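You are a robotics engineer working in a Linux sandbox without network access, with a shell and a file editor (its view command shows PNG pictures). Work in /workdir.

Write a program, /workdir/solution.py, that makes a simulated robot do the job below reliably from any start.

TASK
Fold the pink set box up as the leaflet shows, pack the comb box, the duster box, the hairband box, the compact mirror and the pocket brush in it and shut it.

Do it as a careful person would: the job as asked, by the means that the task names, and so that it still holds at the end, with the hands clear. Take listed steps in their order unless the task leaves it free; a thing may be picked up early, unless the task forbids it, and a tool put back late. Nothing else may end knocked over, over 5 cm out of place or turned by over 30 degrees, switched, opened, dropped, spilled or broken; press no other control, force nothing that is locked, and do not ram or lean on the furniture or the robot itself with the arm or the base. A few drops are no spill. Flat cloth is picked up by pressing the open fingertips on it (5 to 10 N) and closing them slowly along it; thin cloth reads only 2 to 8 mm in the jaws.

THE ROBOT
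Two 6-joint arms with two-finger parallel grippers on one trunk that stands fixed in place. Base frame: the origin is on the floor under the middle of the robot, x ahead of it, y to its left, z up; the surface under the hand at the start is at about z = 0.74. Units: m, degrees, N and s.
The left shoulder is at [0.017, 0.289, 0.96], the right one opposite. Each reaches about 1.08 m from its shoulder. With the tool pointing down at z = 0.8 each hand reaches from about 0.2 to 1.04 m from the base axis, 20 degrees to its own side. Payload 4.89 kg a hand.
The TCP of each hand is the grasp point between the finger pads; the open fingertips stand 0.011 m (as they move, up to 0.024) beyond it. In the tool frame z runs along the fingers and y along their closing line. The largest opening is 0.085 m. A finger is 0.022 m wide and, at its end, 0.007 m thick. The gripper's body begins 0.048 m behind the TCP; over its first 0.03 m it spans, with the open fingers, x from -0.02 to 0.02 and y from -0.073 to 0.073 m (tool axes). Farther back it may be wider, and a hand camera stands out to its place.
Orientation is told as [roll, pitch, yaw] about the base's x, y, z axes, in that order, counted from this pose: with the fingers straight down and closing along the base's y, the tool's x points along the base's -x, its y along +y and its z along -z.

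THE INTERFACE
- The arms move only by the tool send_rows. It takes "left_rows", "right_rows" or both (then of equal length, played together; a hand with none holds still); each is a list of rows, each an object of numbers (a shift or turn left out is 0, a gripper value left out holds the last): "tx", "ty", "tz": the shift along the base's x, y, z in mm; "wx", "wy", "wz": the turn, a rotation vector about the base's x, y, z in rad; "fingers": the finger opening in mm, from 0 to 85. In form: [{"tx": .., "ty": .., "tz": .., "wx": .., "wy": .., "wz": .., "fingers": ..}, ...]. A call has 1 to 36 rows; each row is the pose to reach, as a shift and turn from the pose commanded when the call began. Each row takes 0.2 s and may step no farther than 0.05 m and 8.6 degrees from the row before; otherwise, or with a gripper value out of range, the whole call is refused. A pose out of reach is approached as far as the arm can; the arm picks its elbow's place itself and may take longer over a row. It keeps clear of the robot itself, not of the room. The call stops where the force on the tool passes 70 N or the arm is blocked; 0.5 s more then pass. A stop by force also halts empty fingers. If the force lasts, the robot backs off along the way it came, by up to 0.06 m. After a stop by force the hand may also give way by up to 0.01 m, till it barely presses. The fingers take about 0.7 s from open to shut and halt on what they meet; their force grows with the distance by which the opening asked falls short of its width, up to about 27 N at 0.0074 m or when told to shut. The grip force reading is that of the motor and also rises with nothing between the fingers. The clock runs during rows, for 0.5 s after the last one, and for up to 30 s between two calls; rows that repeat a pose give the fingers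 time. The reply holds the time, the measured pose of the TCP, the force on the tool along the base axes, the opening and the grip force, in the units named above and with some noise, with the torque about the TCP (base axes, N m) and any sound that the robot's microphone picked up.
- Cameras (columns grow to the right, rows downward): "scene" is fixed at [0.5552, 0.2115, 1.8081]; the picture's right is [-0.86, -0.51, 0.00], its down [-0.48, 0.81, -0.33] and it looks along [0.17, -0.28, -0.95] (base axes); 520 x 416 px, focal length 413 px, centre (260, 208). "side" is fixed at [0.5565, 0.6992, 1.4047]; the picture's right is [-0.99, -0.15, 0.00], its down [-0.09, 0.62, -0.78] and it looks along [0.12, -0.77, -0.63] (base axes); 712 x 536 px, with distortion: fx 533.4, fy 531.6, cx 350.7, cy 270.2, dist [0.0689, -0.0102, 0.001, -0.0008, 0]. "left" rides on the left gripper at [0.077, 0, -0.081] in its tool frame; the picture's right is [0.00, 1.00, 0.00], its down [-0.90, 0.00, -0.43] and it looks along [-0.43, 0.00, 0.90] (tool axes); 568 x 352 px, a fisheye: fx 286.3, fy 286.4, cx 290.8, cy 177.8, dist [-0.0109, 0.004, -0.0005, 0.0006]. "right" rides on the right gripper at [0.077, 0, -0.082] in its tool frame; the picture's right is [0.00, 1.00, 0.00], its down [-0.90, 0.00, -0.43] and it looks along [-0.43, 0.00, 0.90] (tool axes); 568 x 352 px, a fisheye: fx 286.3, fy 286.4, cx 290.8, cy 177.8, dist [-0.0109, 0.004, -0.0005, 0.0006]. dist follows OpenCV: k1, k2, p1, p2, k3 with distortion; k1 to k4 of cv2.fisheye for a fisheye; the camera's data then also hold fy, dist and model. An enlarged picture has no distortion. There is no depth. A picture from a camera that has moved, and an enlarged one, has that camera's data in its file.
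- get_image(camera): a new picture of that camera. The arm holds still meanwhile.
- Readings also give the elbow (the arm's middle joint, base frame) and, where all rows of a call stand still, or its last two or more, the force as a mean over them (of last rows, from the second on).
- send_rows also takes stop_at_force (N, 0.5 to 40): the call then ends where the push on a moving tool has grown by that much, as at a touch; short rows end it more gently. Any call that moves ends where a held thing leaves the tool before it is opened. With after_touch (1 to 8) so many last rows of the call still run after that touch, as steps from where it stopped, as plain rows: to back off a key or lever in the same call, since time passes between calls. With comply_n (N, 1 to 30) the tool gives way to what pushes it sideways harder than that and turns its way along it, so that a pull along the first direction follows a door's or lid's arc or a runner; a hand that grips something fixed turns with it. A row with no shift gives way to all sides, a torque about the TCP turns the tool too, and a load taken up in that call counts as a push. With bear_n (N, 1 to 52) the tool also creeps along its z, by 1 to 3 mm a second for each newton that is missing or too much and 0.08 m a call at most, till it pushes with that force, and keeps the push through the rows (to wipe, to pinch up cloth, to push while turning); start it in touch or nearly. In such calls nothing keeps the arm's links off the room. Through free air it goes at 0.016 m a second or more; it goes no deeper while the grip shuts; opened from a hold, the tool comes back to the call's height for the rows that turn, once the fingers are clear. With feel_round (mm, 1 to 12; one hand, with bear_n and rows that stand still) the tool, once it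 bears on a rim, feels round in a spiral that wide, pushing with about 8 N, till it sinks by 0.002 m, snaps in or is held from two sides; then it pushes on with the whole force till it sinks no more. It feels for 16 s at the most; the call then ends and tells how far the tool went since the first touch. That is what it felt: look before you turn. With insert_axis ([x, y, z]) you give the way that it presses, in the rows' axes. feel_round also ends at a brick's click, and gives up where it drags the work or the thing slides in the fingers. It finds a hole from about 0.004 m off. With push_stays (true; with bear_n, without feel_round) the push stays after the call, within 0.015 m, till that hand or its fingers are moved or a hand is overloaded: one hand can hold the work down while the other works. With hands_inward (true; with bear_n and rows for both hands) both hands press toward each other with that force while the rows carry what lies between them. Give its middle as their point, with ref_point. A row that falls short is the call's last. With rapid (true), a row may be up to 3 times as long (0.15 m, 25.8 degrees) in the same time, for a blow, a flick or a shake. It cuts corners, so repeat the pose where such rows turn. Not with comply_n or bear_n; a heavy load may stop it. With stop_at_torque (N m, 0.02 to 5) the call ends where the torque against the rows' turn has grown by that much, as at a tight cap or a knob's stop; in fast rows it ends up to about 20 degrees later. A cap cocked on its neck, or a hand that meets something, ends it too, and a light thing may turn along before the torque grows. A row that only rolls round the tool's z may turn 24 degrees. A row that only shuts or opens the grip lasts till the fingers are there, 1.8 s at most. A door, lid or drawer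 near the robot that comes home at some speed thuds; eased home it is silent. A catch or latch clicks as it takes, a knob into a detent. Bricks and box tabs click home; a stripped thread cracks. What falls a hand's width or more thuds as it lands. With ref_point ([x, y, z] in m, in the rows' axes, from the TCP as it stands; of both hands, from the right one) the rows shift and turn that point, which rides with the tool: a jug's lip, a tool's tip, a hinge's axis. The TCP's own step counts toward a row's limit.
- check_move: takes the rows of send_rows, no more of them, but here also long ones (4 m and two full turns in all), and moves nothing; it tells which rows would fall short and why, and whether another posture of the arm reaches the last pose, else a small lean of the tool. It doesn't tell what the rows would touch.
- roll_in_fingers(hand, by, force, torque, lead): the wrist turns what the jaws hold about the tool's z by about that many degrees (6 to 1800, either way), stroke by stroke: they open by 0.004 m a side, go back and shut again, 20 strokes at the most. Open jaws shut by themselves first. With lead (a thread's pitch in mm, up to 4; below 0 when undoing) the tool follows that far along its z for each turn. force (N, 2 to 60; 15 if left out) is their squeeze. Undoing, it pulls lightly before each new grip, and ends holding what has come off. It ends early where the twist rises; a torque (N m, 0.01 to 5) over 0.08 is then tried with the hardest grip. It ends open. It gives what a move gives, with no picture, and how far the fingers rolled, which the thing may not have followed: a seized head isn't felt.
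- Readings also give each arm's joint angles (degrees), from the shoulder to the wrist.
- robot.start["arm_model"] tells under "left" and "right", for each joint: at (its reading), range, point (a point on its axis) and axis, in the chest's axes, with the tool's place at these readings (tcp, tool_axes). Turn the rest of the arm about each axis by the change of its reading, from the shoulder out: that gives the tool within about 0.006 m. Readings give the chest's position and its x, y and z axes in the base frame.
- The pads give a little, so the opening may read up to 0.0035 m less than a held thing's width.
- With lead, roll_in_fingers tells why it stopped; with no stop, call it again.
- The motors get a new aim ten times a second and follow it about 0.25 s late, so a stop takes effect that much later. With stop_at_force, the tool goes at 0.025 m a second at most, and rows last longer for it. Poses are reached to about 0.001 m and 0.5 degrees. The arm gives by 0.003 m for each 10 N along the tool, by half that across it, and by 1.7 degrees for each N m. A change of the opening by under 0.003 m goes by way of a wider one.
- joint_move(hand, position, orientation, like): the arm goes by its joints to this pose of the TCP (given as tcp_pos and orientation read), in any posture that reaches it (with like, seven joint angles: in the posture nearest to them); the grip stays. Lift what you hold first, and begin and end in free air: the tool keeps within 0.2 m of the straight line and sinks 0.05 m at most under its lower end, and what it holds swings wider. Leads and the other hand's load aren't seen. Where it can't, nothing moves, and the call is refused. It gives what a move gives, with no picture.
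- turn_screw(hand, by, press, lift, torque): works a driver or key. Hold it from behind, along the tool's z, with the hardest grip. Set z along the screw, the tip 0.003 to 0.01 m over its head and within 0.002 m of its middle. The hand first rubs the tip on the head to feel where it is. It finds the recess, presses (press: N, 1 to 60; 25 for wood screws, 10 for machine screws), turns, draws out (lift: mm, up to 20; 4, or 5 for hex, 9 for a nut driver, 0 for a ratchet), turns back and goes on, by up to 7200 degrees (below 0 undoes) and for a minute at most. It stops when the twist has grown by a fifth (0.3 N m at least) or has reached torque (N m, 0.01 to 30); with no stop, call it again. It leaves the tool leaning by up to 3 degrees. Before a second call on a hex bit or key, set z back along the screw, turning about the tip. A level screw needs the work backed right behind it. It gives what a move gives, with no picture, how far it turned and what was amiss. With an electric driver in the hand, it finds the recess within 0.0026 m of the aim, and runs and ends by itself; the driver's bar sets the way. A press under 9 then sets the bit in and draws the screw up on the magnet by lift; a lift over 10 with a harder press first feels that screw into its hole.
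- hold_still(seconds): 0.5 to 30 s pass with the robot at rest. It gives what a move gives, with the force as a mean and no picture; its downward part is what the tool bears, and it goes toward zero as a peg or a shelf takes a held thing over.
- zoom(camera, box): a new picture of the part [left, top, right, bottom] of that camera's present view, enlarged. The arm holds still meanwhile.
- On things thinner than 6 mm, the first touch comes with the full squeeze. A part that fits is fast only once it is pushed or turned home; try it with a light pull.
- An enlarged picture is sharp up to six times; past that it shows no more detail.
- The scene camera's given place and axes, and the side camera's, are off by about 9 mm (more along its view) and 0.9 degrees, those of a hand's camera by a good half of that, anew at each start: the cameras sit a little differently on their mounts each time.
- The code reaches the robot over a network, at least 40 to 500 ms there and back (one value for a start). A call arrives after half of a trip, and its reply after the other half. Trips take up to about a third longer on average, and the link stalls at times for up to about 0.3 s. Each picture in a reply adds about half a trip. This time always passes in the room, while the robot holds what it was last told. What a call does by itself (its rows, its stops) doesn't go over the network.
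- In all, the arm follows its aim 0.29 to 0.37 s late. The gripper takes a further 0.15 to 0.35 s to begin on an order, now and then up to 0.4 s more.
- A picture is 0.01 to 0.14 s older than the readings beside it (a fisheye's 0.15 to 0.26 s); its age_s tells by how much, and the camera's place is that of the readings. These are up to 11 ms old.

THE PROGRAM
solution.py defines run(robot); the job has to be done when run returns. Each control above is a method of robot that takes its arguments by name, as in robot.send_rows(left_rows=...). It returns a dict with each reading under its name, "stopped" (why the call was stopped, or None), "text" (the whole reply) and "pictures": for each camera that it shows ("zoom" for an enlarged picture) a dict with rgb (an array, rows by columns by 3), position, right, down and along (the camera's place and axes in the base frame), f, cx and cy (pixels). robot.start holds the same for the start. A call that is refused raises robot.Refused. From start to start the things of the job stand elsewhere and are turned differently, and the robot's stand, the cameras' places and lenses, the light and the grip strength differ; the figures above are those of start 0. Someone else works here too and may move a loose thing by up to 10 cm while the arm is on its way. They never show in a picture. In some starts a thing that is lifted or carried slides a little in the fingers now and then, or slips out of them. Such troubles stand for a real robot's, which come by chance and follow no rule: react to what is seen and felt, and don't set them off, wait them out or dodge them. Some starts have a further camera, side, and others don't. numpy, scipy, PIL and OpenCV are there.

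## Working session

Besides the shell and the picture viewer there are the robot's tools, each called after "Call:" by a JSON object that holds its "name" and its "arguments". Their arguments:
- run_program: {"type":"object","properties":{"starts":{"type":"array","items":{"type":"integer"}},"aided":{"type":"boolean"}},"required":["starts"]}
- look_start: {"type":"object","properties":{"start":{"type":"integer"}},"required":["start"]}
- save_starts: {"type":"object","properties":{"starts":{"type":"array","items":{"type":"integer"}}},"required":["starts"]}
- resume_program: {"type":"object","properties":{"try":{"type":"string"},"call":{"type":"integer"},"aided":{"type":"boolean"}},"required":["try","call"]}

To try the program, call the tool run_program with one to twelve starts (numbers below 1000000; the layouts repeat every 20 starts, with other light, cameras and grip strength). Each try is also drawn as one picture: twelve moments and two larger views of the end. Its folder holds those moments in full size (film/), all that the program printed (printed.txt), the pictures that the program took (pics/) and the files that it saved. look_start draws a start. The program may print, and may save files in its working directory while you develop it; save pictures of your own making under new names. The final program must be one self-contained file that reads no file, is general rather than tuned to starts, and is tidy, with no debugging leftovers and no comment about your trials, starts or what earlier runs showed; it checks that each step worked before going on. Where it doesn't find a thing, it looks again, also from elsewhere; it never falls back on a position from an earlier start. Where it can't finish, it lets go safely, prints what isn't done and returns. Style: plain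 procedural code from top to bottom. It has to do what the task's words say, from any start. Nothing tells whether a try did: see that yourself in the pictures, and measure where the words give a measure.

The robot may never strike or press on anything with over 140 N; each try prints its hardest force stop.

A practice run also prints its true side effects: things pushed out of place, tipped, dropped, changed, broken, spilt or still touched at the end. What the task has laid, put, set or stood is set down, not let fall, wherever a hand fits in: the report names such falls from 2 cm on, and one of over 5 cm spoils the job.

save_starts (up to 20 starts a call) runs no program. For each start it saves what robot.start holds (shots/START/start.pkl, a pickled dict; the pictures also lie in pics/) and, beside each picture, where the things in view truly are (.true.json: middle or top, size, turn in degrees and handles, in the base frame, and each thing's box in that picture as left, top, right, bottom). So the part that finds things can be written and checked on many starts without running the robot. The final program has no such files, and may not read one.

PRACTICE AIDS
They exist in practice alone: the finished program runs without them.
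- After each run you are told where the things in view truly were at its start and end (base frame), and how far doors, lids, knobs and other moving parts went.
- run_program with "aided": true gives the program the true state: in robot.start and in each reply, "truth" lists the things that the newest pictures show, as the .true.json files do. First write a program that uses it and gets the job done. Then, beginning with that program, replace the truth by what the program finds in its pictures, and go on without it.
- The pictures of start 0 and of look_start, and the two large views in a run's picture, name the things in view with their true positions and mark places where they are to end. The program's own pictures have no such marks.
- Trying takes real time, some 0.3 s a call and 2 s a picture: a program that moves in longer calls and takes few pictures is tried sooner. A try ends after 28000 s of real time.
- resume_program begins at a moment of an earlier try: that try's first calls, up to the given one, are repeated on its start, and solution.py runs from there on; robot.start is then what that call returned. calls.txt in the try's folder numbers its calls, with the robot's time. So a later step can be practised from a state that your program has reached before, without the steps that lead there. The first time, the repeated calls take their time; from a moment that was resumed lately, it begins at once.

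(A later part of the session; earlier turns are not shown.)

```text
truly, at the start (base frame, m): pink set box middle [0.619, -0.036, 0.741], turned -159.0 degrees; comb box middle [0.695, -0.559, 0.748], turned -33.0 degrees; pink set box inside top [0.62, -0.038, 0.742], turned -159.0 degrees; duster box middle [0.482, -0.358, 0.753], turned 95.0 degrees; hairband box middle [0.6, -0.359, 0.752], turned 107.0 degrees; compact mirror middle [0.573, 0.395, 0.748], turned -120.0 degrees; pocket brush middle [0.735, 0.258, 0.752], turned -124.0 degrees; pink set box inner wall middle [0.559, 0.119, 0.741], turned to -0.0 degrees (shut 90.0, open 0.0); pink set box wall top middle [0.569, 0.093, 0.741], turned to -0.0 degrees (shut 90.0, open 0.0); pink set box front wall middle [0.579, 0.067, 0.741], turned to -0.0 degrees (shut 90.0, open 0.0); pink set box right lid wing middle [0.585, -0.287, 0.741], turned to -0.0 degrees (shut 90.0, open 0.0); pink set box left front ear middle [0.702, 0.115, 0.741], turned to -0.0 degrees (shut 90.0, open 0.0); pink set box right back ear middle [0.537, -0.187, 0.741], turned to 0.0 degrees (shut 90.0, open 0.0); pink set box lid middle [0.698, -0.239, 0.741], turned to -0.0 degrees (shut 90.0, open 0.0); pink set box right front ear middle [0.456, 0.02, 0.741], turned to -0.0 degrees (shut 90.0, open 0.0); pink set box back wall middle [0.66, -0.14, 0.741], turned to -0.0 degrees (shut 90.0, open 0.0)
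truly, at the end (base frame, m): pink set box middle [0.609, -0.028, 0.741], turned -164.0 degrees; comb box middle [0.593, -0.091, 0.75], turned 17.0 degrees; pink set box inside top [0.609, -0.029, 0.742], turned -164.0 degrees; duster box middle [0.554, 0.006, 0.755], turned 13.0 degrees; hairband box middle [0.641, 0.025, 0.753], turned -74.0 degrees; compact mirror middle [0.661, -0.036, 0.75], turned 168.0 degrees; pocket brush middle [0.572, -0.043, 0.754], turned -167.0 degrees; gift tray middle [0.63, 0.845, 0.751], turned -90.0 degrees; folded blue t-shirt middle [0.666, 0.845, 0.774], turned -89.0 degrees; folded pink t-shirt middle [0.668, 0.841, 0.754], turned -91.0 degrees
truly, parts that move: pink set box inner wall turns from 90 (shut) to 0 (open) degrees: -0 at the start, -0 to 135 on the way, 93.2 at the end; pink set box wall top turns from 90 (shut) to 0 (open) degrees: -0 at the start, -0 to 88.1 on the way, 86 at the end; pink set box front wall turns from 90 (shut) to 0 (open) degrees: -0 at the start, -0 to 90.6 on the way, 89.5 at the end; pink set box right lid wing turns from 90 (shut) to 0 (open) degrees: -0 at the start, -0 to 162.4 on the way, 95.1 at the end; pink set box left front ear turns from 90 (shut) to 0 (open) degrees: -0 at the start, -31.9 to 155.3 on the way, 89.6 at the end; pink set box right back ear turns from 90 (shut) to 0 (open) degrees: 0 at the start, -21.6 to 156.8 on the way, 89.5 at the end; pink set box lid turns from 90 (shut) to 0 (open) degrees: -0 at the start, -2.1 to 94.2 on the way, 94.2 at the end; pink set box right front ear turns from 90 (shut) to 0 (open) degrees: -0 at the start, -21.6 to 156.6 on the way, 89.6 at the end
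The box is folded, packed and shut.

start 408: the program ran to its end; ended at 646 s after 250 calls; force stops 0; side effects: none; picture: runs/052_start408/film.png
truly, at the start (base frame, m): pink set box middle [0.571, -0.067, 0.741], turned 163.0 degrees; comb box middle [0.798, -0.436, 0.748], turned 48.0 degrees; pink set box inside top [0.57, -0.068, 0.742], turned 163.0 degrees; duster box middle [0.552, -0.497, 0.753], turned 75.0 degrees; hairband box middle [0.524, -0.379, 0.753], turned 59.0 degrees; compact mirror middle [0.534, 0.268, 0.748], turned 17.0 degrees; pocket brush middle [0.742, 0.269, 0.752], turned -137.0 degrees; pink set box left lid wing middle [0.625, -0.315, 0.741], turned to 0.0 degrees (shut 90.0, open 0.0); pink set box lid flap middle [0.479, -0.374, 0.741], turned to -0.0 degrees (shut 90.0, open 0.0); pink set box wall top middle [0.61, 0.066, 0.741], turned to -0.0 degrees (shut 90.0, open 0.0); pink set box front wall middle [0.602, 0.039, 0.741], turned to -0.0 degrees (shut 90.0, open 0.0); pink set box inner wall middle [0.618, 0.093, 0.741], turned to -0.0 degrees (shut 90.0, open 0.0); pink set box right front ear middle [0.476, 0.077, 0.741], turned to -0.0 degrees (shut 90.0, open 0.0); pink set box lid middle [0.508, -0.276, 0.741], turned to -0.0 degrees (shut 90.0, open 0.0); pink set box right side middle [0.444, -0.029, 0.741], turned to -0.0 degrees (shut 90.0, open 0.0); pink set box left back ear middle [0.665, -0.21, 0.741], turned to 0.0 degrees (shut 90.0, open 0.0)
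truly, at the end (base frame, m): pink set box middle [0.579, -0.059, 0.741], turned 163.0 degrees; comb box middle [0.533, -0.106, 0.75], turned -16.0 degrees; pink set box inside top [0.579, -0.061, 0.742], turned 163.0 degrees; duster box middle [0.552, 0.0, 0.755], turned -20.0 degrees; hairband box middle [0.636, -0.031, 0.753], turned 73.0 degrees; compact mirror middle [0.619, -0.094, 0.75], turned -73.0 degrees; pocket brush middle [0.539, -0.052, 0.754], turned 162.0 degrees; gift tray middle [0.63, 0.845, 0.751], turned -90.0 degrees; folded blue t-shirt middle [0.666, 0.845, 0.774], turned -89.0 degrees
truly, parts that move: pink set box left lid wing turns from 90 (shut) to 0 (open) degrees: 0 at the start, 0 to 163.4 on the way, 96 at the end; pink set box lid flap turns from 90 (shut) to 0 (open) degrees: -0 at the start, -1.2 to 107.9 on the way, 85.6 at the end; pink set box wall top turns from 90 (shut) to 0 (open) degrees: -0 at the start, -0 to 87.9 on the way, 85.9 at the end; pink set box front wall turns from 90 (shut) to 0 (open) degrees: -0 at the start, -0 to 90.6 on the way, 89.5 at the end; pink set box inner wall turns from 90 (shut) to 0 (open) degrees: -0 at the start, -0 to 139.4 on the way, 93.3 at the end; pink set box right front ear turns from 90 (shut) to 0 (open) degrees: -0 at the start, -30 to 157.2 on the way, 89.6 at the end; pink set box lid turns from 90 (shut) to 0 (open) degrees: -0 at the start, -2.1 to 94.3 on the way, 94.3 at the end; pink set box right side turns from 90 (shut) to 0 (open) degrees: -0 at the start, -0 to 150.5 on the way, 90.3 at the end
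The box is folded, packed and shut.

start 410: the program ran to its end; ended at 605 s after 245 calls; force stops 0; side effects: none; picture: runs/052_start410/film.png
truly, at the start (base frame, m): pink set box middle [0.69, -0.173, 0.741], turned 14.0 degrees; comb box middle [0.869, -0.52, 0.748], turned -96.0 degrees; pink set box inside top [0.69, -0.172, 0.742], turned 14.0 degrees; duster box middle [0.778, -0.426, 0.753], turned 93.0 degrees; hairband box middle [0.605, -0.471, 0.751], turned 132.0 degrees; compact mirror middle [0.685, 0.298, 0.748], turned -19.0 degrees; pocket brush middle [0.872, 0.374, 0.752], turned -125.0 degrees; pink set box lid flap middle [0.611, 0.138, 0.741], turned to 0.0 degrees (shut 90.0, open 0.0); pink set box left lid wing middle [0.516, 0.011, 0.741], turned to 0.0 degrees (shut 90.0, open 0.0); pink set box lid middle [0.636, 0.038, 0.741], turned to 0.0 degrees (shut 90.0, open 0.0); pink set box inner wall middle [0.731, -0.335, 0.741], turned to -0.0 degrees (shut 90.0, open 0.0); pink set box wall top middle [0.724, -0.308, 0.741], turned to -0.0 degrees (shut 90.0, open 0.0); pink set box left front ear middle [0.59, -0.313, 0.741], turned to -0.0 degrees (shut 90.0, open 0.0); pink set box front wall middle [0.717, -0.28, 0.741], turned to -0.0 degrees (shut 90.0, open 0.0); pink set box right lid wing middle [0.755, 0.072, 0.741], turned to 0.0 degrees (shut 90.0, open 0.0); pink set box back wall middle [0.663, -0.066, 0.741], turned to -0.0 degrees (shut 90.0, open 0.0)
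truly, at the end (base frame, m): pink set box middle [0.665, -0.154, 0.741], turned 12.0 degrees; comb box middle [0.625, -0.105, 0.75], turned 12.0 degrees; pink set box inside top [0.665, -0.153, 0.742], turned 12.0 degrees; duster box middle [0.634, -0.21, 0.755], turned -166.0 degrees; hairband box middle [0.719, -0.187, 0.753], turned -78.0 degrees; compact mirror middle [0.709, -0.119, 0.75], turned -88.0 degrees; pocket brush middle [0.627, -0.159, 0.754], turned -168.0 degrees; pink set box left front ear middle [0.608, -0.251, 0.767], turned to 89.6 degrees (shut 90.0, open 0.0); pink set box wall top middle [0.683, -0.235, 0.793], turned to 85.1 degrees (shut 90.0, open 0.0); pink set box left side middle [0.562, -0.176, 0.767], turned to 90.4 degrees (shut 90.0, open 0.0); pink set box inner wall middle [0.682, -0.232, 0.768], turned to 94.0 degrees (shut 90.0, open 0.0); pink set box front wall middle [0.683, -0.237, 0.767], turned to 89.5 degrees (shut 90.0, open 0.0); pink set box left back ear middle [0.572, -0.091, 0.766], turned to 91.4 degrees (shut 90.0, open 0.0); pink set box right front ear middle [0.758, -0.218, 0.767], turned to 89.6 degrees (shut 90.0, open 0.0); pink set box right back ear middle [0.725, -0.057, 0.767], turned to 91.2 degrees (shut 90.0, open 0.0); pink set box back wall middle [0.642, -0.046, 0.741], turned to 0.0 degrees (shut 90.0, open 0.0)
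truly, parts that move: pink set box lid flap turns from 90 (shut) to 0 (open) degrees: 0 at the start, -1.4 to 101.2 on the way, 58.7 at the end; pink set box left lid wing turns from 90 (shut) to 0 (open) degrees: 0 at the start, 0 to 164.7 on the way, 96.9 at the end; pink set box lid turns from 90 (shut) to 0 (open) degrees: 0 at the start, -2.1 to 31.8 on the way, 22.7 at the end; pink set box inner wall turns from 90 (shut) to 0 (open) degrees: -0 at the start, -0 to 138.6 on the way, 94 at the end; pink set box wall top turns from 90 (shut) to 0 (open) degrees: -0 at the start, -0 to 88.1 on the way, 85.1 at the end; pink set box left front ear turns from 90 (shut) to 0 (open) degrees: -0 at the start, -27.7 to 156.1 on the way, 89.6 at the end; pink set box front wall turns from 90 (shut) to 0 (open) degrees: -0 at the start, -0 to 90.6 on the way, 89.5 at the end; pink set box right lid wing turns from 90 (shut) to 0 (open) degrees: 0 at the start, 0 to 159.2 on the way, 93.5 at the end
Trying to lift the lid: a pose was out of reach
Trying to lift the lid: a pose was out of reach
Trying to lift the lid: a pose was out of reach
Trying to lift the lid: a pose was out of reach
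Not done: lift the lid, shut the lid
The hands could not be taken aside: a pose was out of reach

start 411: the program ran to its end; ended at 513 s after 232 calls; force stops 0; side effects: none; picture: runs/052_start411/film.png
truly, at the start (base frame, m): pink set box middle [0.679, 0.159, 0.741], turned 162.0 degrees; comb box middle [0.719, -0.364, 0.748], turned 169.0 degrees; pink set box inside top [0.679, 0.158, 0.742], turned 162.0 degrees; duster box middle [0.506, -0.296, 0.753], turned 103.0 degrees; hairband box middle [0.805, -0.23, 0.751], turned -42.0 degrees; compact mirror middle [0.568, 0.443, 0.748], turned 58.0 degrees; pocket brush middle [0.7, 0.472, 0.752], turned -32.0 degrees; pink set box inner wall middle [0.732, 0.318, 0.741], turned to -0.0 degrees (shut 90.0, open 0.0); pink set box wall top middle [0.723, 0.291, 0.741], turned to -0.0 degrees (shut 90.0, open 0.0); pink set box front wall middle [0.714, 0.264, 0.741], turned to -0.0 degrees (shut 90.0, open 0.0); pink set box right front ear middle [0.59, 0.307, 0.741], turned to -0.0 degrees (shut 90.0, open 0.0); pink set box left lid wing middle [0.726, -0.09, 0.741], turned to 0.0 degrees (shut 90.0, open 0.0); pink set box lid flap middle [0.578, -0.145, 0.741], turned to 0.0 degrees (shut 90.0, open 0.0); pink set box lid middle [0.61, -0.047, 0.741], turned to 0.0 degrees (shut 90.0, open 0.0); pink set box left front ear middle [0.84, 0.223, 0.741], turned to -0.0 degrees (shut 90.0, open 0.0); pink set box right side middle [0.554, 0.201, 0.741], turned to 0.0 degrees (shut 90.0, open 0.0)
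truly, at the end (base frame, m): pink set box middle [0.668, 0.146, 0.741], turned 167.0 degrees; comb box middle [0.623, 0.099, 0.75], turned 167.0 degrees; pink set box inside top [0.667, 0.145, 0.742], turned 167.0 degrees; duster box middle [0.635, 0.203, 0.755], turned -11.0 degrees; hairband box middle [0.723, 0.177, 0.753], turned 77.0 degrees; compact mirror middle [0.708, 0.112, 0.75], turned -48.0 degrees; pocket brush middle [0.633, 0.151, 0.754], turned -14.0 degrees; pink set box right front ear middle [0.612, 0.244, 0.767], turned to 89.6 degrees (shut 90.0, open 0.0); pink set box wall top middle [0.687, 0.226, 0.793], turned to 86.0 degrees (shut 90.0, open 0.0); pink set box right side middle [0.565, 0.17, 0.767], turned to 90.5 degrees (shut 90.0, open 0.0); pink set box inner wall middle [0.686, 0.223, 0.768], turned to 93.2 degrees (shut 90.0, open 0.0); pink set box front wall middle [0.687, 0.228, 0.767], turned to 89.5 degrees (shut 90.0, open 0.0); pink set box right back ear middle [0.573, 0.084, 0.766], turned to 90.5 degrees (shut 90.0, open 0.0); pink set box left front ear middle [0.762, 0.208, 0.767], turned to 89.6 degrees (shut 90.0, open 0.0); pink set box left back ear middle [0.725, 0.047, 0.767], turned to 88.7 degrees (shut 90.0, open 0.0); pink set box back wall middle [0.642, 0.038, 0.741], turned to 0.0 degrees (shut 90.0, open 0.0)
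truly, parts that move: pink set box inner wall turns from 90 (shut) to 0 (open) degrees: -0 at the start, -0 to 138.1 on the way, 93.2 at the end; pink set box wall top turns from 90 (shut) to 0 (open) degrees: -0 at the start, -0 to 88.1 on the way, 86 at the end; pink set box front wall turns from 90 (shut) to 0 (open) degrees: -0 at the start, -0 to 90.6 on the way, 89.5 at the end; pink set box right front ear turns from 90 (shut) to 0 (open) degrees: -0 at the start, -29 to 158.3 on the way, 89.6 at the end; pink set box left lid wing turns from 90 (shut) to 0 (open) degrees: 0 at the start, 0 to 159.8 on the way, 93.6 at the end; pink set box lid flap turns from 90 (shut) to 0 (open) degrees: 0 at the start, -1.1 to 101.6 on the way, 55 at the end; pink set box lid turns from 90 (shut) to 0 (open) degrees: 0 at the start, -2.1 to 37.9 on the way, 29.3 at the end; pink set box left front ear turns from 90 (shut) to 0 (open) degrees: -0 at the start, -27.7 to 153.6 on the way, 89.6 at the end
Trying to lift the lid: a pose was out of reach
Trying to lift the lid: a pose was out of reach
Trying to lift the lid: a pose was out of reach
Trying to lift the lid: a pose was out of reach
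Not done: lift the lid, shut the lid
The hands could not be taken aside: a pose was out of reach

start 413: the program ran to its end; ended at 171 s after 84 calls; force stops 0; side effects: none; picture: runs/052_start413/film.png
truly, at the start (base frame, m): pink set box middle [0.645, 0.051, 0.741], turned 155.0 degrees; comb box middle [0.604, -0.418, 0.748], turned -58.0 degrees; pink set box inside top [0.645, 0.05, 0.742], turned 155.0 degrees; duster box middle [0.776, -0.229, 0.753], turned 15.0 degrees; hairband box middle [0.781, -0.34, 0.751], turned -4.0 degrees; compact mirror middle [0.55, 0.295, 0.748], turned -37.0 degrees; pocket brush middle [0.932, 0.34, 0.752], turned -95.0 degrees; pink set box left lid wing middle [0.662, -0.202, 0.741], turned to 0.0 degrees (shut 90.0, open 0.0); pink set box right front ear middle [0.574, 0.208, 0.741], turned to -0.0 degrees (shut 90.0, open 0.0); pink set box left back ear middle [0.717, -0.105, 0.741], turned to 0.0 degrees (shut 90.0, open 0.0); pink set box lid middle [0.552, -0.146, 0.741], turned to 0.0 degrees (shut 90.0, open 0.0); pink set box lid flap middle [0.508, -0.239, 0.741], turned to 0.0 degrees (shut 90.0, open 0.0); pink set box inner wall middle [0.717, 0.202, 0.741], turned to -0.0 degrees (shut 90.0, open 0.0); pink set box wall top middle [0.705, 0.176, 0.741], turned to -0.0 degrees (shut 90.0, open 0.0); pink set box front wall middle [0.693, 0.151, 0.741], turned to -0.0 degrees (shut 90.0, open 0.0); pink set box right side middle [0.526, 0.107, 0.741], turned to 0.0 degrees (shut 90.0, open 0.0)
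truly, at the end (base frame, m): pink set box middle [0.645, 0.051, 0.741], turned 155.0 degrees; comb box middle [0.604, -0.418, 0.748], turned -58.0 degrees; pink set box inside top [0.645, 0.05, 0.742], turned 155.0 degrees; duster box middle [0.775, -0.224, 0.753], turned 14.0 degrees; hairband box middle [0.781, -0.34, 0.751], turned -4.0 degrees; compact mirror middle [0.55, 0.295, 0.748], turned -37.0 degrees; pocket brush middle [0.932, 0.34, 0.752], turned -95.0 degrees
truly, parts that move: pink set box left lid wing turns from 90 (shut) to 0 (open) degrees: 0 at the start, 0 to 0 on the way, 0 at the end; pink set box right front ear turns from 90 (shut) to 0 (open) degrees: -0 at the start, -0 to -0 on the way, 0 at the end; pink set box left back ear turns from 90 (shut) to 0 (open) degrees: 0 at the start, 0 to 0 on the way, 0 at the end; pink set box lid turns from 90 (shut) to 0 (open) degrees: 0 at the start, 0 to 0 on the way, -0 at the end; pink set box lid flap turns from 90 (shut) to 0 (open) degrees: 0 at the start, 0 to 0 on the way, 0 at the end; pink set box inner wall turns from 90 (shut) to 0 (open) degrees: -0 at the start, -0 to -0 on the way, -0 at the end; pink set box wall top turns from 90 (shut) to 0 (open) degrees: -0 at the start, -0 to -0 on the way, -0 at the end; pink set box front wall turns from 90 (shut) to 0 (open) degrees: -0 at the start, -0 to -0 on the way, 0 at the end
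Trying to make room: there is no free spot for the duster box
Trying to make room: there is no free spot for the duster box
Trying to make room: there is no free spot for the duster box
Trying to make room: there is no free spot for the duster box
Not done: make room, fold the first side wall, slide the blank to its working place, fold the second side wall, fold the near front ear, fold the far front ear, fold and latch the front wall, fold the near back ear, fold the far back ear, raise the back wall, fold the far wing, fold the near wing, fold the flap, pack the comb box, pack the duster box, pack the hairband box, pack the compact mirror, pack the pocket brush, lift the lid, shut the lid

start 414: the program ran to its end; ended at 617 s after 239 calls; force stops 0; side effects: none; picture: runs/052_start414/film.png
truly, at the start (base frame, m): pink set box middle [0.641, -0.034, 0.741], turned 171.0 degrees; comb box middle [0.564, -0.443, 0.748], turned 78.0 degrees; pink set box inside top [0.641, -0.035, 0.742], turned 171.0 degrees; duster box middle [0.946, -0.357, 0.753], turned 47.0 degrees; hairband box middle [0.911, -0.478, 0.751], turned -51.0 degrees; compact mirror middle [0.588, 0.223, 0.748], turned 15.0 degrees; pocket brush middle [0.728, 0.32, 0.752], turned 104.0 degrees; pink set box lid flap middle [0.591, -0.35, 0.741], turned to 0.0 degrees (shut 90.0, open 0.0); pink set box inner wall middle [0.667, 0.131, 0.741], turned to -0.0 degrees (shut 90.0, open 0.0); pink set box lid middle [0.607, -0.249, 0.741], turned to 0.0 degrees (shut 90.0, open 0.0); pink set box right front ear middle [0.528, 0.097, 0.741], turned to -0.0 degrees (shut 90.0, open 0.0); pink set box wall top middle [0.663, 0.104, 0.741], turned to -0.0 degrees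 (shut 90.0, open 0.0); pink set box front wall middle [0.658, 0.076, 0.741], turned to -0.0 degrees (shut 90.0, open 0.0); pink set box left lid wing middle [0.728, -0.271, 0.741], turned to 0.0 degrees (shut 90.0, open 0.0); pink set box right lid wing middle [0.485, -0.233, 0.741], turned to 0.0 degrees (shut 90.0, open 0.0); pink set box back wall middle [0.624, -0.143, 0.741], turned to -0.0 degrees (shut 90.0, open 0.0)
truly, at the end (base frame, m): pink set box middle [0.658, -0.027, 0.741], turned 172.0 degrees; comb box middle [0.621, -0.081, 0.75], turned -7.0 degrees; pink set box inside top [0.658, -0.028, 0.742], turned 172.0 degrees; duster box middle [0.623, 0.03, 0.755], turned -9.0 degrees; hairband box middle [0.71, 0.007, 0.753], turned 82.0 degrees; compact mirror middle [0.703, -0.06, 0.75], turned -64.0 degrees; pocket brush middle [0.626, -0.026, 0.754], turned 171.0 degrees
truly, parts that move: pink set box lid flap turns from 90 (shut) to 0 (open) degrees: 0 at the start, -1.1 to 105.6 on the way, 84.3 at the end; pink set box inner wall turns from 90 (shut) to 0 (open) degrees: -0 at the start, -0 to 137.4 on the way, 95.8 at the end; pink set box lid turns from 90 (shut) to 0 (open) degrees: 0 at the start, -2.1 to 94.2 on the way, 94.2 at the end; pink set box right front ear turns from 90 (shut) to 0 (open) degrees: -0 at the start, -26.2 to 154.6 on the way, 89.6 at the end; pink set box wall top turns from 90 (shut) to 0 (open) degrees: -0 at the start, -0 to 88.2 on the way, 84.6 at the end; pink set box front wall turns from 90 (shut) to 0 (open) degrees: -0 at the start, -0 to 90.6 on the way, 89.5 at the end; pink set box left lid wing turns from 90 (shut) to 0 (open) degrees: 0 at the start, 0 to 162.1 on the way, 94.9 at the end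; pink set box right lid wing turns from 90 (shut) to 0 (open) degrees: 0 at the start, 0 to 160.8 on the way, 94.3 at the end
The box is folded, packed and shut.

start 417: the program ran to its end; ended at 213 s after 111 calls; force stops 0; side effects: none; picture: runs/052_start417/film.png
truly, at the start (base frame, m): pink set box middle [0.723, -0.2, 0.741], turned 14.0 degrees; comb box middle [0.958, -0.404, 0.748], turned -40.0 degrees; pink set box inside top [0.722, -0.199, 0.742], turned 14.0 degrees; duster box middle [0.66, -0.535, 0.753], turned 176.0 degrees; hairband box middle [0.564, -0.482, 0.751], turned 113.0 degrees; compact mirror middle [0.62, 0.216, 0.748], turned 164.0 degrees; pocket brush middle [0.734, 0.234, 0.752], turned 166.0 degrees; pink set box lid flap middle [0.646, 0.111, 0.741], turned to 0.0 degrees (shut 90.0, open 0.0); pink set box lid middle [0.671, 0.011, 0.741], turned to 0.0 degrees (shut 90.0, open 0.0); pink set box left lid wing middle [0.55, -0.015, 0.741], turned to 0.0 degrees (shut 90.0, open 0.0); pink set box left front ear middle [0.621, -0.34, 0.741], turned to -0.0 degrees (shut 90.0, open 0.0); pink set box left side middle [0.594, -0.232, 0.741], turned to 0.0 degrees (shut 90.0, open 0.0); pink set box right lid wing middle [0.79, 0.044, 0.741], turned to 0.0 degrees (shut 90.0, open 0.0); pink set box back wall middle [0.696, -0.093, 0.741], turned to -0.0 degrees (shut 90.0, open 0.0); pink set box left back ear middle [0.568, -0.125, 0.741], turned to 0.0 degrees (shut 90.0, open 0.0); pink set box front wall middle [0.749, -0.308, 0.741], turned to -0.0 degrees (shut 90.0, open 0.0)
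truly, at the end (base frame, m): pink set box middle [0.723, -0.2, 0.741], turned 14.0 degrees; comb box middle [0.877, -0.444, 0.748], turned -40.0 degrees; pink set box inside top [0.722, -0.199, 0.742], turned 14.0 degrees; duster box middle [0.66, -0.535, 0.753], turned 176.0 degrees; hairband box middle [0.564, -0.482, 0.751], turned 113.0 degrees; compact mirror middle [0.81, 0.326, 0.748], turned 165.0 degrees; pocket brush middle [0.736, 0.23, 0.753], turned 167.0 degrees
truly, parts that move: pink set box lid flap turns from 90 (shut) to 0 (open) degrees: 0 at the start, 0 to 0 on the way, 0 at the end; pink set box lid turns from 90 (shut) to 0 (open) degrees: 0 at the start, 0 to 0 on the way, -0 at the end; pink set box left lid wing turns from 90 (shut) to 0 (open) degrees: 0 at the start, 0 to 0 on the way, 0 at the end; pink set box left front ear turns from 90 (shut) to 0 (open) degrees: -0 at the start, -0 to -0 on the way, 0 at the end; pink set box left side turns from 90 (shut) to 0 (open) degrees: 0 at the start, 0 to 0 on the way, 0 at the end; pink set box right lid wing turns from 90 (shut) to 0 (open) degrees: 0 at the start, 0 to 0 on the way, -0 at the end; pink set box back wall turns from 90 (shut) to 0 (open) degrees: -0 at the start, -0 to -0 on the way, 0 at the end; pink set box left back ear turns from 90 (shut) to 0 (open) degrees: 0 at the start, 0 to 0 on the way, 0 at the end
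Trying to make room: there is no free spot for the pocket brush
Trying to make room: there is no free spot for the pocket brush
Trying to make room: there is no free spot for the pocket brush
Trying to make room: there is no free spot for the pocket brush
Not done: make room, fold the first side wall, slide the blank to its working place, fold the second side wall, fold the near front ear, fold the far front ear, fold and latch the front wall, fold the near back ear, fold the far back ear, raise the back wall, fold the far wing, fold the near wing, fold the flap, pack the comb box, pack the duster box, pack the hairband box, pack the compact mirror, pack the pocket brush, lift the lid, shut the lid

start 418: the program ran to its end; ended at 632 s after 283 calls; force stops 0; side effects: none; picture: runs/052_start418/film.png
truly, at the start (base frame, m): pink set box middle [0.688, -0.038, 0.741], turned 151.0 degrees; comb box middle [0.838, -0.48, 0.748], turned -79.0 degrees; pink set box inside top [0.688, -0.039, 0.742], turned 151.0 degrees; duster box middle [0.816, -0.305, 0.753], turned -139.0 degrees; hairband box middle [0.671, -0.452, 0.751], turned 178.0 degrees; compact mirror middle [0.56, 0.369, 0.748], turned -96.0 degrees; pocket brush middle [0.706, 0.383, 0.752], turned -67.0 degrees; pink set box right front ear middle [0.627, 0.124, 0.741], turned to -0.0 degrees (shut 90.0, open 0.0); pink set box right side middle [0.573, 0.026, 0.741], turned to 0.0 degrees (shut 90.0, open 0.0); pink set box lid middle [0.582, -0.228, 0.741], turned to 0.0 degrees (shut 90.0, open 0.0); pink set box lid flap middle [0.532, -0.318, 0.741], turned to 0.0 degrees (shut 90.0, open 0.0); pink set box left lid wing middle [0.688, -0.291, 0.741], turned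 to 0.0 degrees (shut 90.0, open 0.0); pink set box back wall middle [0.634, -0.135, 0.741], turned to -0.0 degrees (shut 90.0, open 0.0); pink set box right back ear middle [0.52, -0.07, 0.741], turned to 0.0 degrees (shut 90.0, open 0.0); pink set box left back ear middle [0.75, -0.198, 0.741], turned to 0.0 degrees (shut 90.0, open 0.0); pink set box right lid wing middle [0.473, -0.171, 0.741], turned to 0.0 degrees (shut 90.0, open 0.0)
truly, at the end (base frame, m): pink set box middle [0.668, -0.027, 0.741], turned 177.0 degrees; comb box middle [0.636, -0.082, 0.75], turned -3.0 degrees; pink set box inside top [0.668, -0.028, 0.742], turned 177.0 degrees; duster box middle [0.628, 0.023, 0.755], turned 178.0 degrees; hairband box middle [0.716, 0.012, 0.753], turned -93.0 degrees; compact mirror middle [0.714, -0.051, 0.75], turned 177.0 degrees; pocket brush middle [0.634, -0.029, 0.754], turned -4.0 degrees
truly, parts that move: pink set box right front ear turns from 90 (shut) to 0 (open) degrees: -0 at the start, -27.7 to 158.8 on the way, 89.6 at the end; pink set box right side turns from 90 (shut) to 0 (open) degrees: 0 at the start, 0 to 149.2 on the way, 90.4 at the end; pink set box lid turns from 90 (shut) to 0 (open) degrees: 0 at the start, -2.1 to 94.3 on the way, 94.3 at the end; pink set box lid flap turns from 90 (shut) to 0 (open) degrees: 0 at the start, -0.9 to 105 on the way, 85.6 at the end; pink set box left lid wing turns from 90 (shut) to 0 (open) degrees: 0 at the start, 0 to 165.1 on the way, 96.5 at the end; pink set box back wall turns from 90 (shut) to 0 (open) degrees: -0 at the start, -3.8 to 90.5 on the way, 87.8 at the end; pink set box right back ear turns from 90 (shut) to 0 (open) degrees: 0 at the start, -27.7 to 157.4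 on the way, 89.5 at the end; pink set box left back ear turns from 90 (shut) to 0 (open) degrees: 0 at the start, -34.5 to 161.1 on the way, 89.5 at the end
Trying to pack the pocket brush: it slipped out of the fingers
The box is folded, packed and shut.

start 419: the program ran to its end; ended at 626 s after 267 calls; force stops 0; side effects: none; picture: runs/052_start419/film.png
truly, at the start (base frame, m): pink set box middle [0.637, -0.007, 0.741], turned 161.0 degrees; comb box middle [0.483, -0.323, 0.75], turned 76.0 degrees; pink set box inside top [0.637, -0.008, 0.742], turned 161.0 degrees; duster box middle [0.861, -0.296, 0.753], turned -124.0 degrees; hairband box middle [0.686, -0.383, 0.751], turned 170.0 degrees; compact mirror middle [0.614, 0.354, 0.748], turned -129.0 degrees; pocket brush middle [0.834, 0.357, 0.752], turned 129.0 degrees; pink set box right front ear middle [0.549, 0.141, 0.741], turned to -0.0 degrees (shut 90.0, open 0.0); pink set box right side middle [0.512, 0.036, 0.741], turned to 0.0 degrees (shut 90.0, open 0.0); pink set box left lid wing middle [0.682, -0.256, 0.741], turned to 0.0 degrees (shut 90.0, open 0.0); pink set box wall top middle [0.682, 0.125, 0.741], turned to -0.0 degrees (shut 90.0, open 0.0); pink set box inner wall middle [0.691, 0.151, 0.741], turned to -0.0 degrees (shut 90.0, open 0.0); pink set box front wall middle [0.673, 0.098, 0.741], turned to -0.0 degrees (shut 90.0, open 0.0); pink set box lid flap middle [0.534, -0.311, 0.741], turned to -0.0 degrees (shut 90.0, open 0.0); pink set box lid middle [0.567, -0.213, 0.741], turned to -0.0 degrees (shut 90.0, open 0.0); pink set box left back ear middle [0.726, -0.154, 0.741], turned to 0.0 degrees (shut 90.0, open 0.0)
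truly, at the end (base frame, m): pink set box middle [0.616, -0.016, 0.741], turned 165.0 degrees; comb box middle [0.572, -0.064, 0.75], turned -15.0 degrees; pink set box inside top [0.615, -0.017, 0.742], turned 165.0 degrees; duster box middle [0.588, 0.042, 0.755], turned 163.0 degrees; hairband box middle [0.672, 0.016, 0.753], turned -105.0 degrees; compact mirror middle [0.657, -0.051, 0.75], turned 132.0 degrees; pocket brush middle [0.575, -0.009, 0.754], turned 164.0 degrees
truly, parts that move: pink set box right front ear turns from 90 (shut) to 0 (open) degrees: -0 at the start, -27.7 to 155.9 on the way, 89.6 at the end; pink set box right side turns from 90 (shut) to 0 (open) degrees: 0 at the start, 0 to 150.1 on the way, 90 at the end; pink set box left lid wing turns from 90 (shut) to 0 (open) degrees: 0 at the start, 0 to 162.7 on the way, 95.2 at the end; pink set box wall top turns from 90 (shut) to 0 (open) degrees: -0 at the start, -0 to 88.1 on the way, 85.8 at the end; pink set box inner wall turns from 90 (shut) to 0 (open) degrees: -0 at the start, -0 to 138.4 on the way, 93.3 at the end; pink set box front wall turns from 90 (shut) to 0 (open) degrees: -0 at the start, -0 to 90.6 on the way, 89.5 at the end; pink set box lid flap turns from 90 (shut) to 0 (open) degrees: -0 at the start, -1.6 to 110.2 on the way, 85.6 at the end; pink set box lid turns from 90 (shut) to 0 (open) degrees: -0 at the start, -2.2 to 94.3 on the way, 94.3 at the end
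The box is folded, packed and shut.
```

```bash
cd /workdir; ls runs/052_start413/pics | head -60 | tr '\n' ' '; echo; head -c 900 runs/052_start413/pics/*_left.json | head -40; echo; sed -n 1,6p runs/052_start402/calls.txt | cut -c1-300; sed -n 75,100p runs/052_start402/calls.txt | cut -c1-200; cat dev/cam.py
```

```text
000_left.json 000_left.png 000_right.json 000_right.png 000_scene.json 000_scene.png 000_side.json 000_side.png 002_scene.json 002_scene.png 016_left.json 016_left.png 017_right.json 017_right.png 019_left.json 019_left.png 020_right.json 020_right.png 023_left.json 023_left.png 024_right.json 024_right.png 027_zoom.json 027_zoom.png 028_zoom.json 028_zoom.png 029_zoom.json 029_zoom.png 030_zoom.json 030_zoom.png 033_right.json 033_right.png 035_right.json 035_right.png 047_zoom.json 047_zoom.png 048_zoom.json 048_zoom.png 049_zoom.json 049_zoom.png 050_zoom.json 050_zoom.png 053_right.json 053_right.png 055_right.json 055_right.png 067_zoom.json 067_zoom.png 068_zoom.json 068_zoom.png 069_zoom.json 069_zoom.png 070_zoom.json 070_zoom.png 073_right.json 073_right.png 075_right.json 075_right.png 087_zoom.json 087_zoom.png 
==> runs/052_start413/pics/000_left.json <==
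{"position": [0.5057, 0.2728, 1.1084], "right": [-0.0007, 1.0, 0.0008], "down": [0.9028, 0.0002, 0.4301], "along": [0.4301, 0.001, -0.9028], "f": 286.3, "cx": 290.8, "cy": 177.8, "fy": 286.4, "dist": [-0.0109, 0.004, -0.0005, 0.0006], "model": "fisheye", "age_s": 0.189}
==> runs/052_start413/pics/016_left.json <==
{"position": [0.6002, 0.1135, 1.0012], "right": [-0.3332, 0.9428, 0.0015], "down": [0.8508, 0.3, 0.4314], "along": [0.4063, 0.145, -0.9022], "f": 286.3, "cx": 290.8, "cy": 177.8, "fy": 286.4, "dist": [-0.0109, 0.004, -0.0005, 0.0006], "model": "fisheye", "age_s": 0.163}
==> runs/052_start413/pics/019_left.json <==
{"position": [0.5541, 0.1414, 1.0024], "right": [0.4346, 0.9006, -0.0016], "down": [0.8143, -0.3922, 0.428], "along": [0.3849, -0.1873, -0.9038], "f": 286.3, "cx": 290.8, "cy": 177.8, "fy": 286.4, "dist": [-0.0109, 0.004, -0.0005, 0.0006], "model": "fisheye", "age_s": 0.169}
==> runs/052_start413/pics/023_left.json <==
{"position": [0.7146, 0.1827, 1.0023], "right": [0.9009, -0.434, 0.0005], "down": [-0.3921, -0.8134, 0.4298], "along": [-0.1861, -0.3874, -0.9029], "f": 286.3, "cx": 290.8, "cy": 177.8, "fy": 286.4, "dist": [-0.0109, 0.004, -0.0005, 0.0006], "model": "fisheye", "age_s": 0.165}
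1 3.6 s send_rows
2 4.0 s get_image
3 9.2 s send_rows
4 11.7 s send_rows
5 13.0 s send_rows
6 15.3 s send_rows
75 189.1 s send_rows
76 193.5 s send_rows
77 193.8 s get_image
78 200.9 s send_rows
79 203.7 s hold_still
80 206.1 s send_rows
81 209.3 s send_rows
82 213.7 s send_rows
83 214.1 s get_image
84 217.2 s send_rows
85 219.6 s send_rows
86 223.8 s send_rows
87 225.3 s send_rows
88 226.7 s send_rows
89 228.2 s send_rows
90 229.7 s send_rows
91 231.1 s send_rows
92 232.5 s send_rows
93 234.7 s send_rows
94 236.0 s send_rows
95 240.7 s send_rows
96 241.1 s zoom
97 241.6 s zoom
98 242.1 s zoom
99 242.6 s zoom
100 250.7 s send_rows
import numpy as np, cv2, pickle, json, glob
def rays(cam, uv):
    uv=np.asarray(uv,float).reshape(-1,1,2)
    K=np.array([[cam['f'],0,cam['cx']],[0,cam.get('fy',cam['f']),cam['cy']],[0,0,1.]])
    if cam.get('model')=='fisheye': n=cv2.fisheye.undistortPoints(uv,K,np.array(cam['dist'],float))
    elif 'dist' in cam: n=cv2.undistortPoints(uv,K,np.array(cam['dist'],float))
    else: n=cv2.undistortPoints(uv,K,np.zeros(5))
    n=n.reshape(-1,2)
    d=n[:,:1]*np.array(cam['right'])+n[:,1:]*np.array(cam['down'])+np.array(cam['along'])
    return d/np.linalg.norm(d,axis=1,keepdims=True)
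def tri(cams,uvs):
    A=np.zeros((3,3));b=np.zeros(3)
    for c,uv in zip(cams,uvs):
        d=rays(c,uv)[0];P=np.eye(3)-np.outer(d,d);A+=P;b+=P@np.array(c['position'])
    return np.linalg.solve(A,b)
def load(s): return pickle.load(open(f'/workdir/shots/{s}/start.pkl','rb'))
def truth(s):
    T={}
    for f in glob.glob(f'/workdir/shots/{s}/pics/*.true.json'):
        for t in json.load(open(f))['things']: T.setdefault(t['name'],t)
    return T
```

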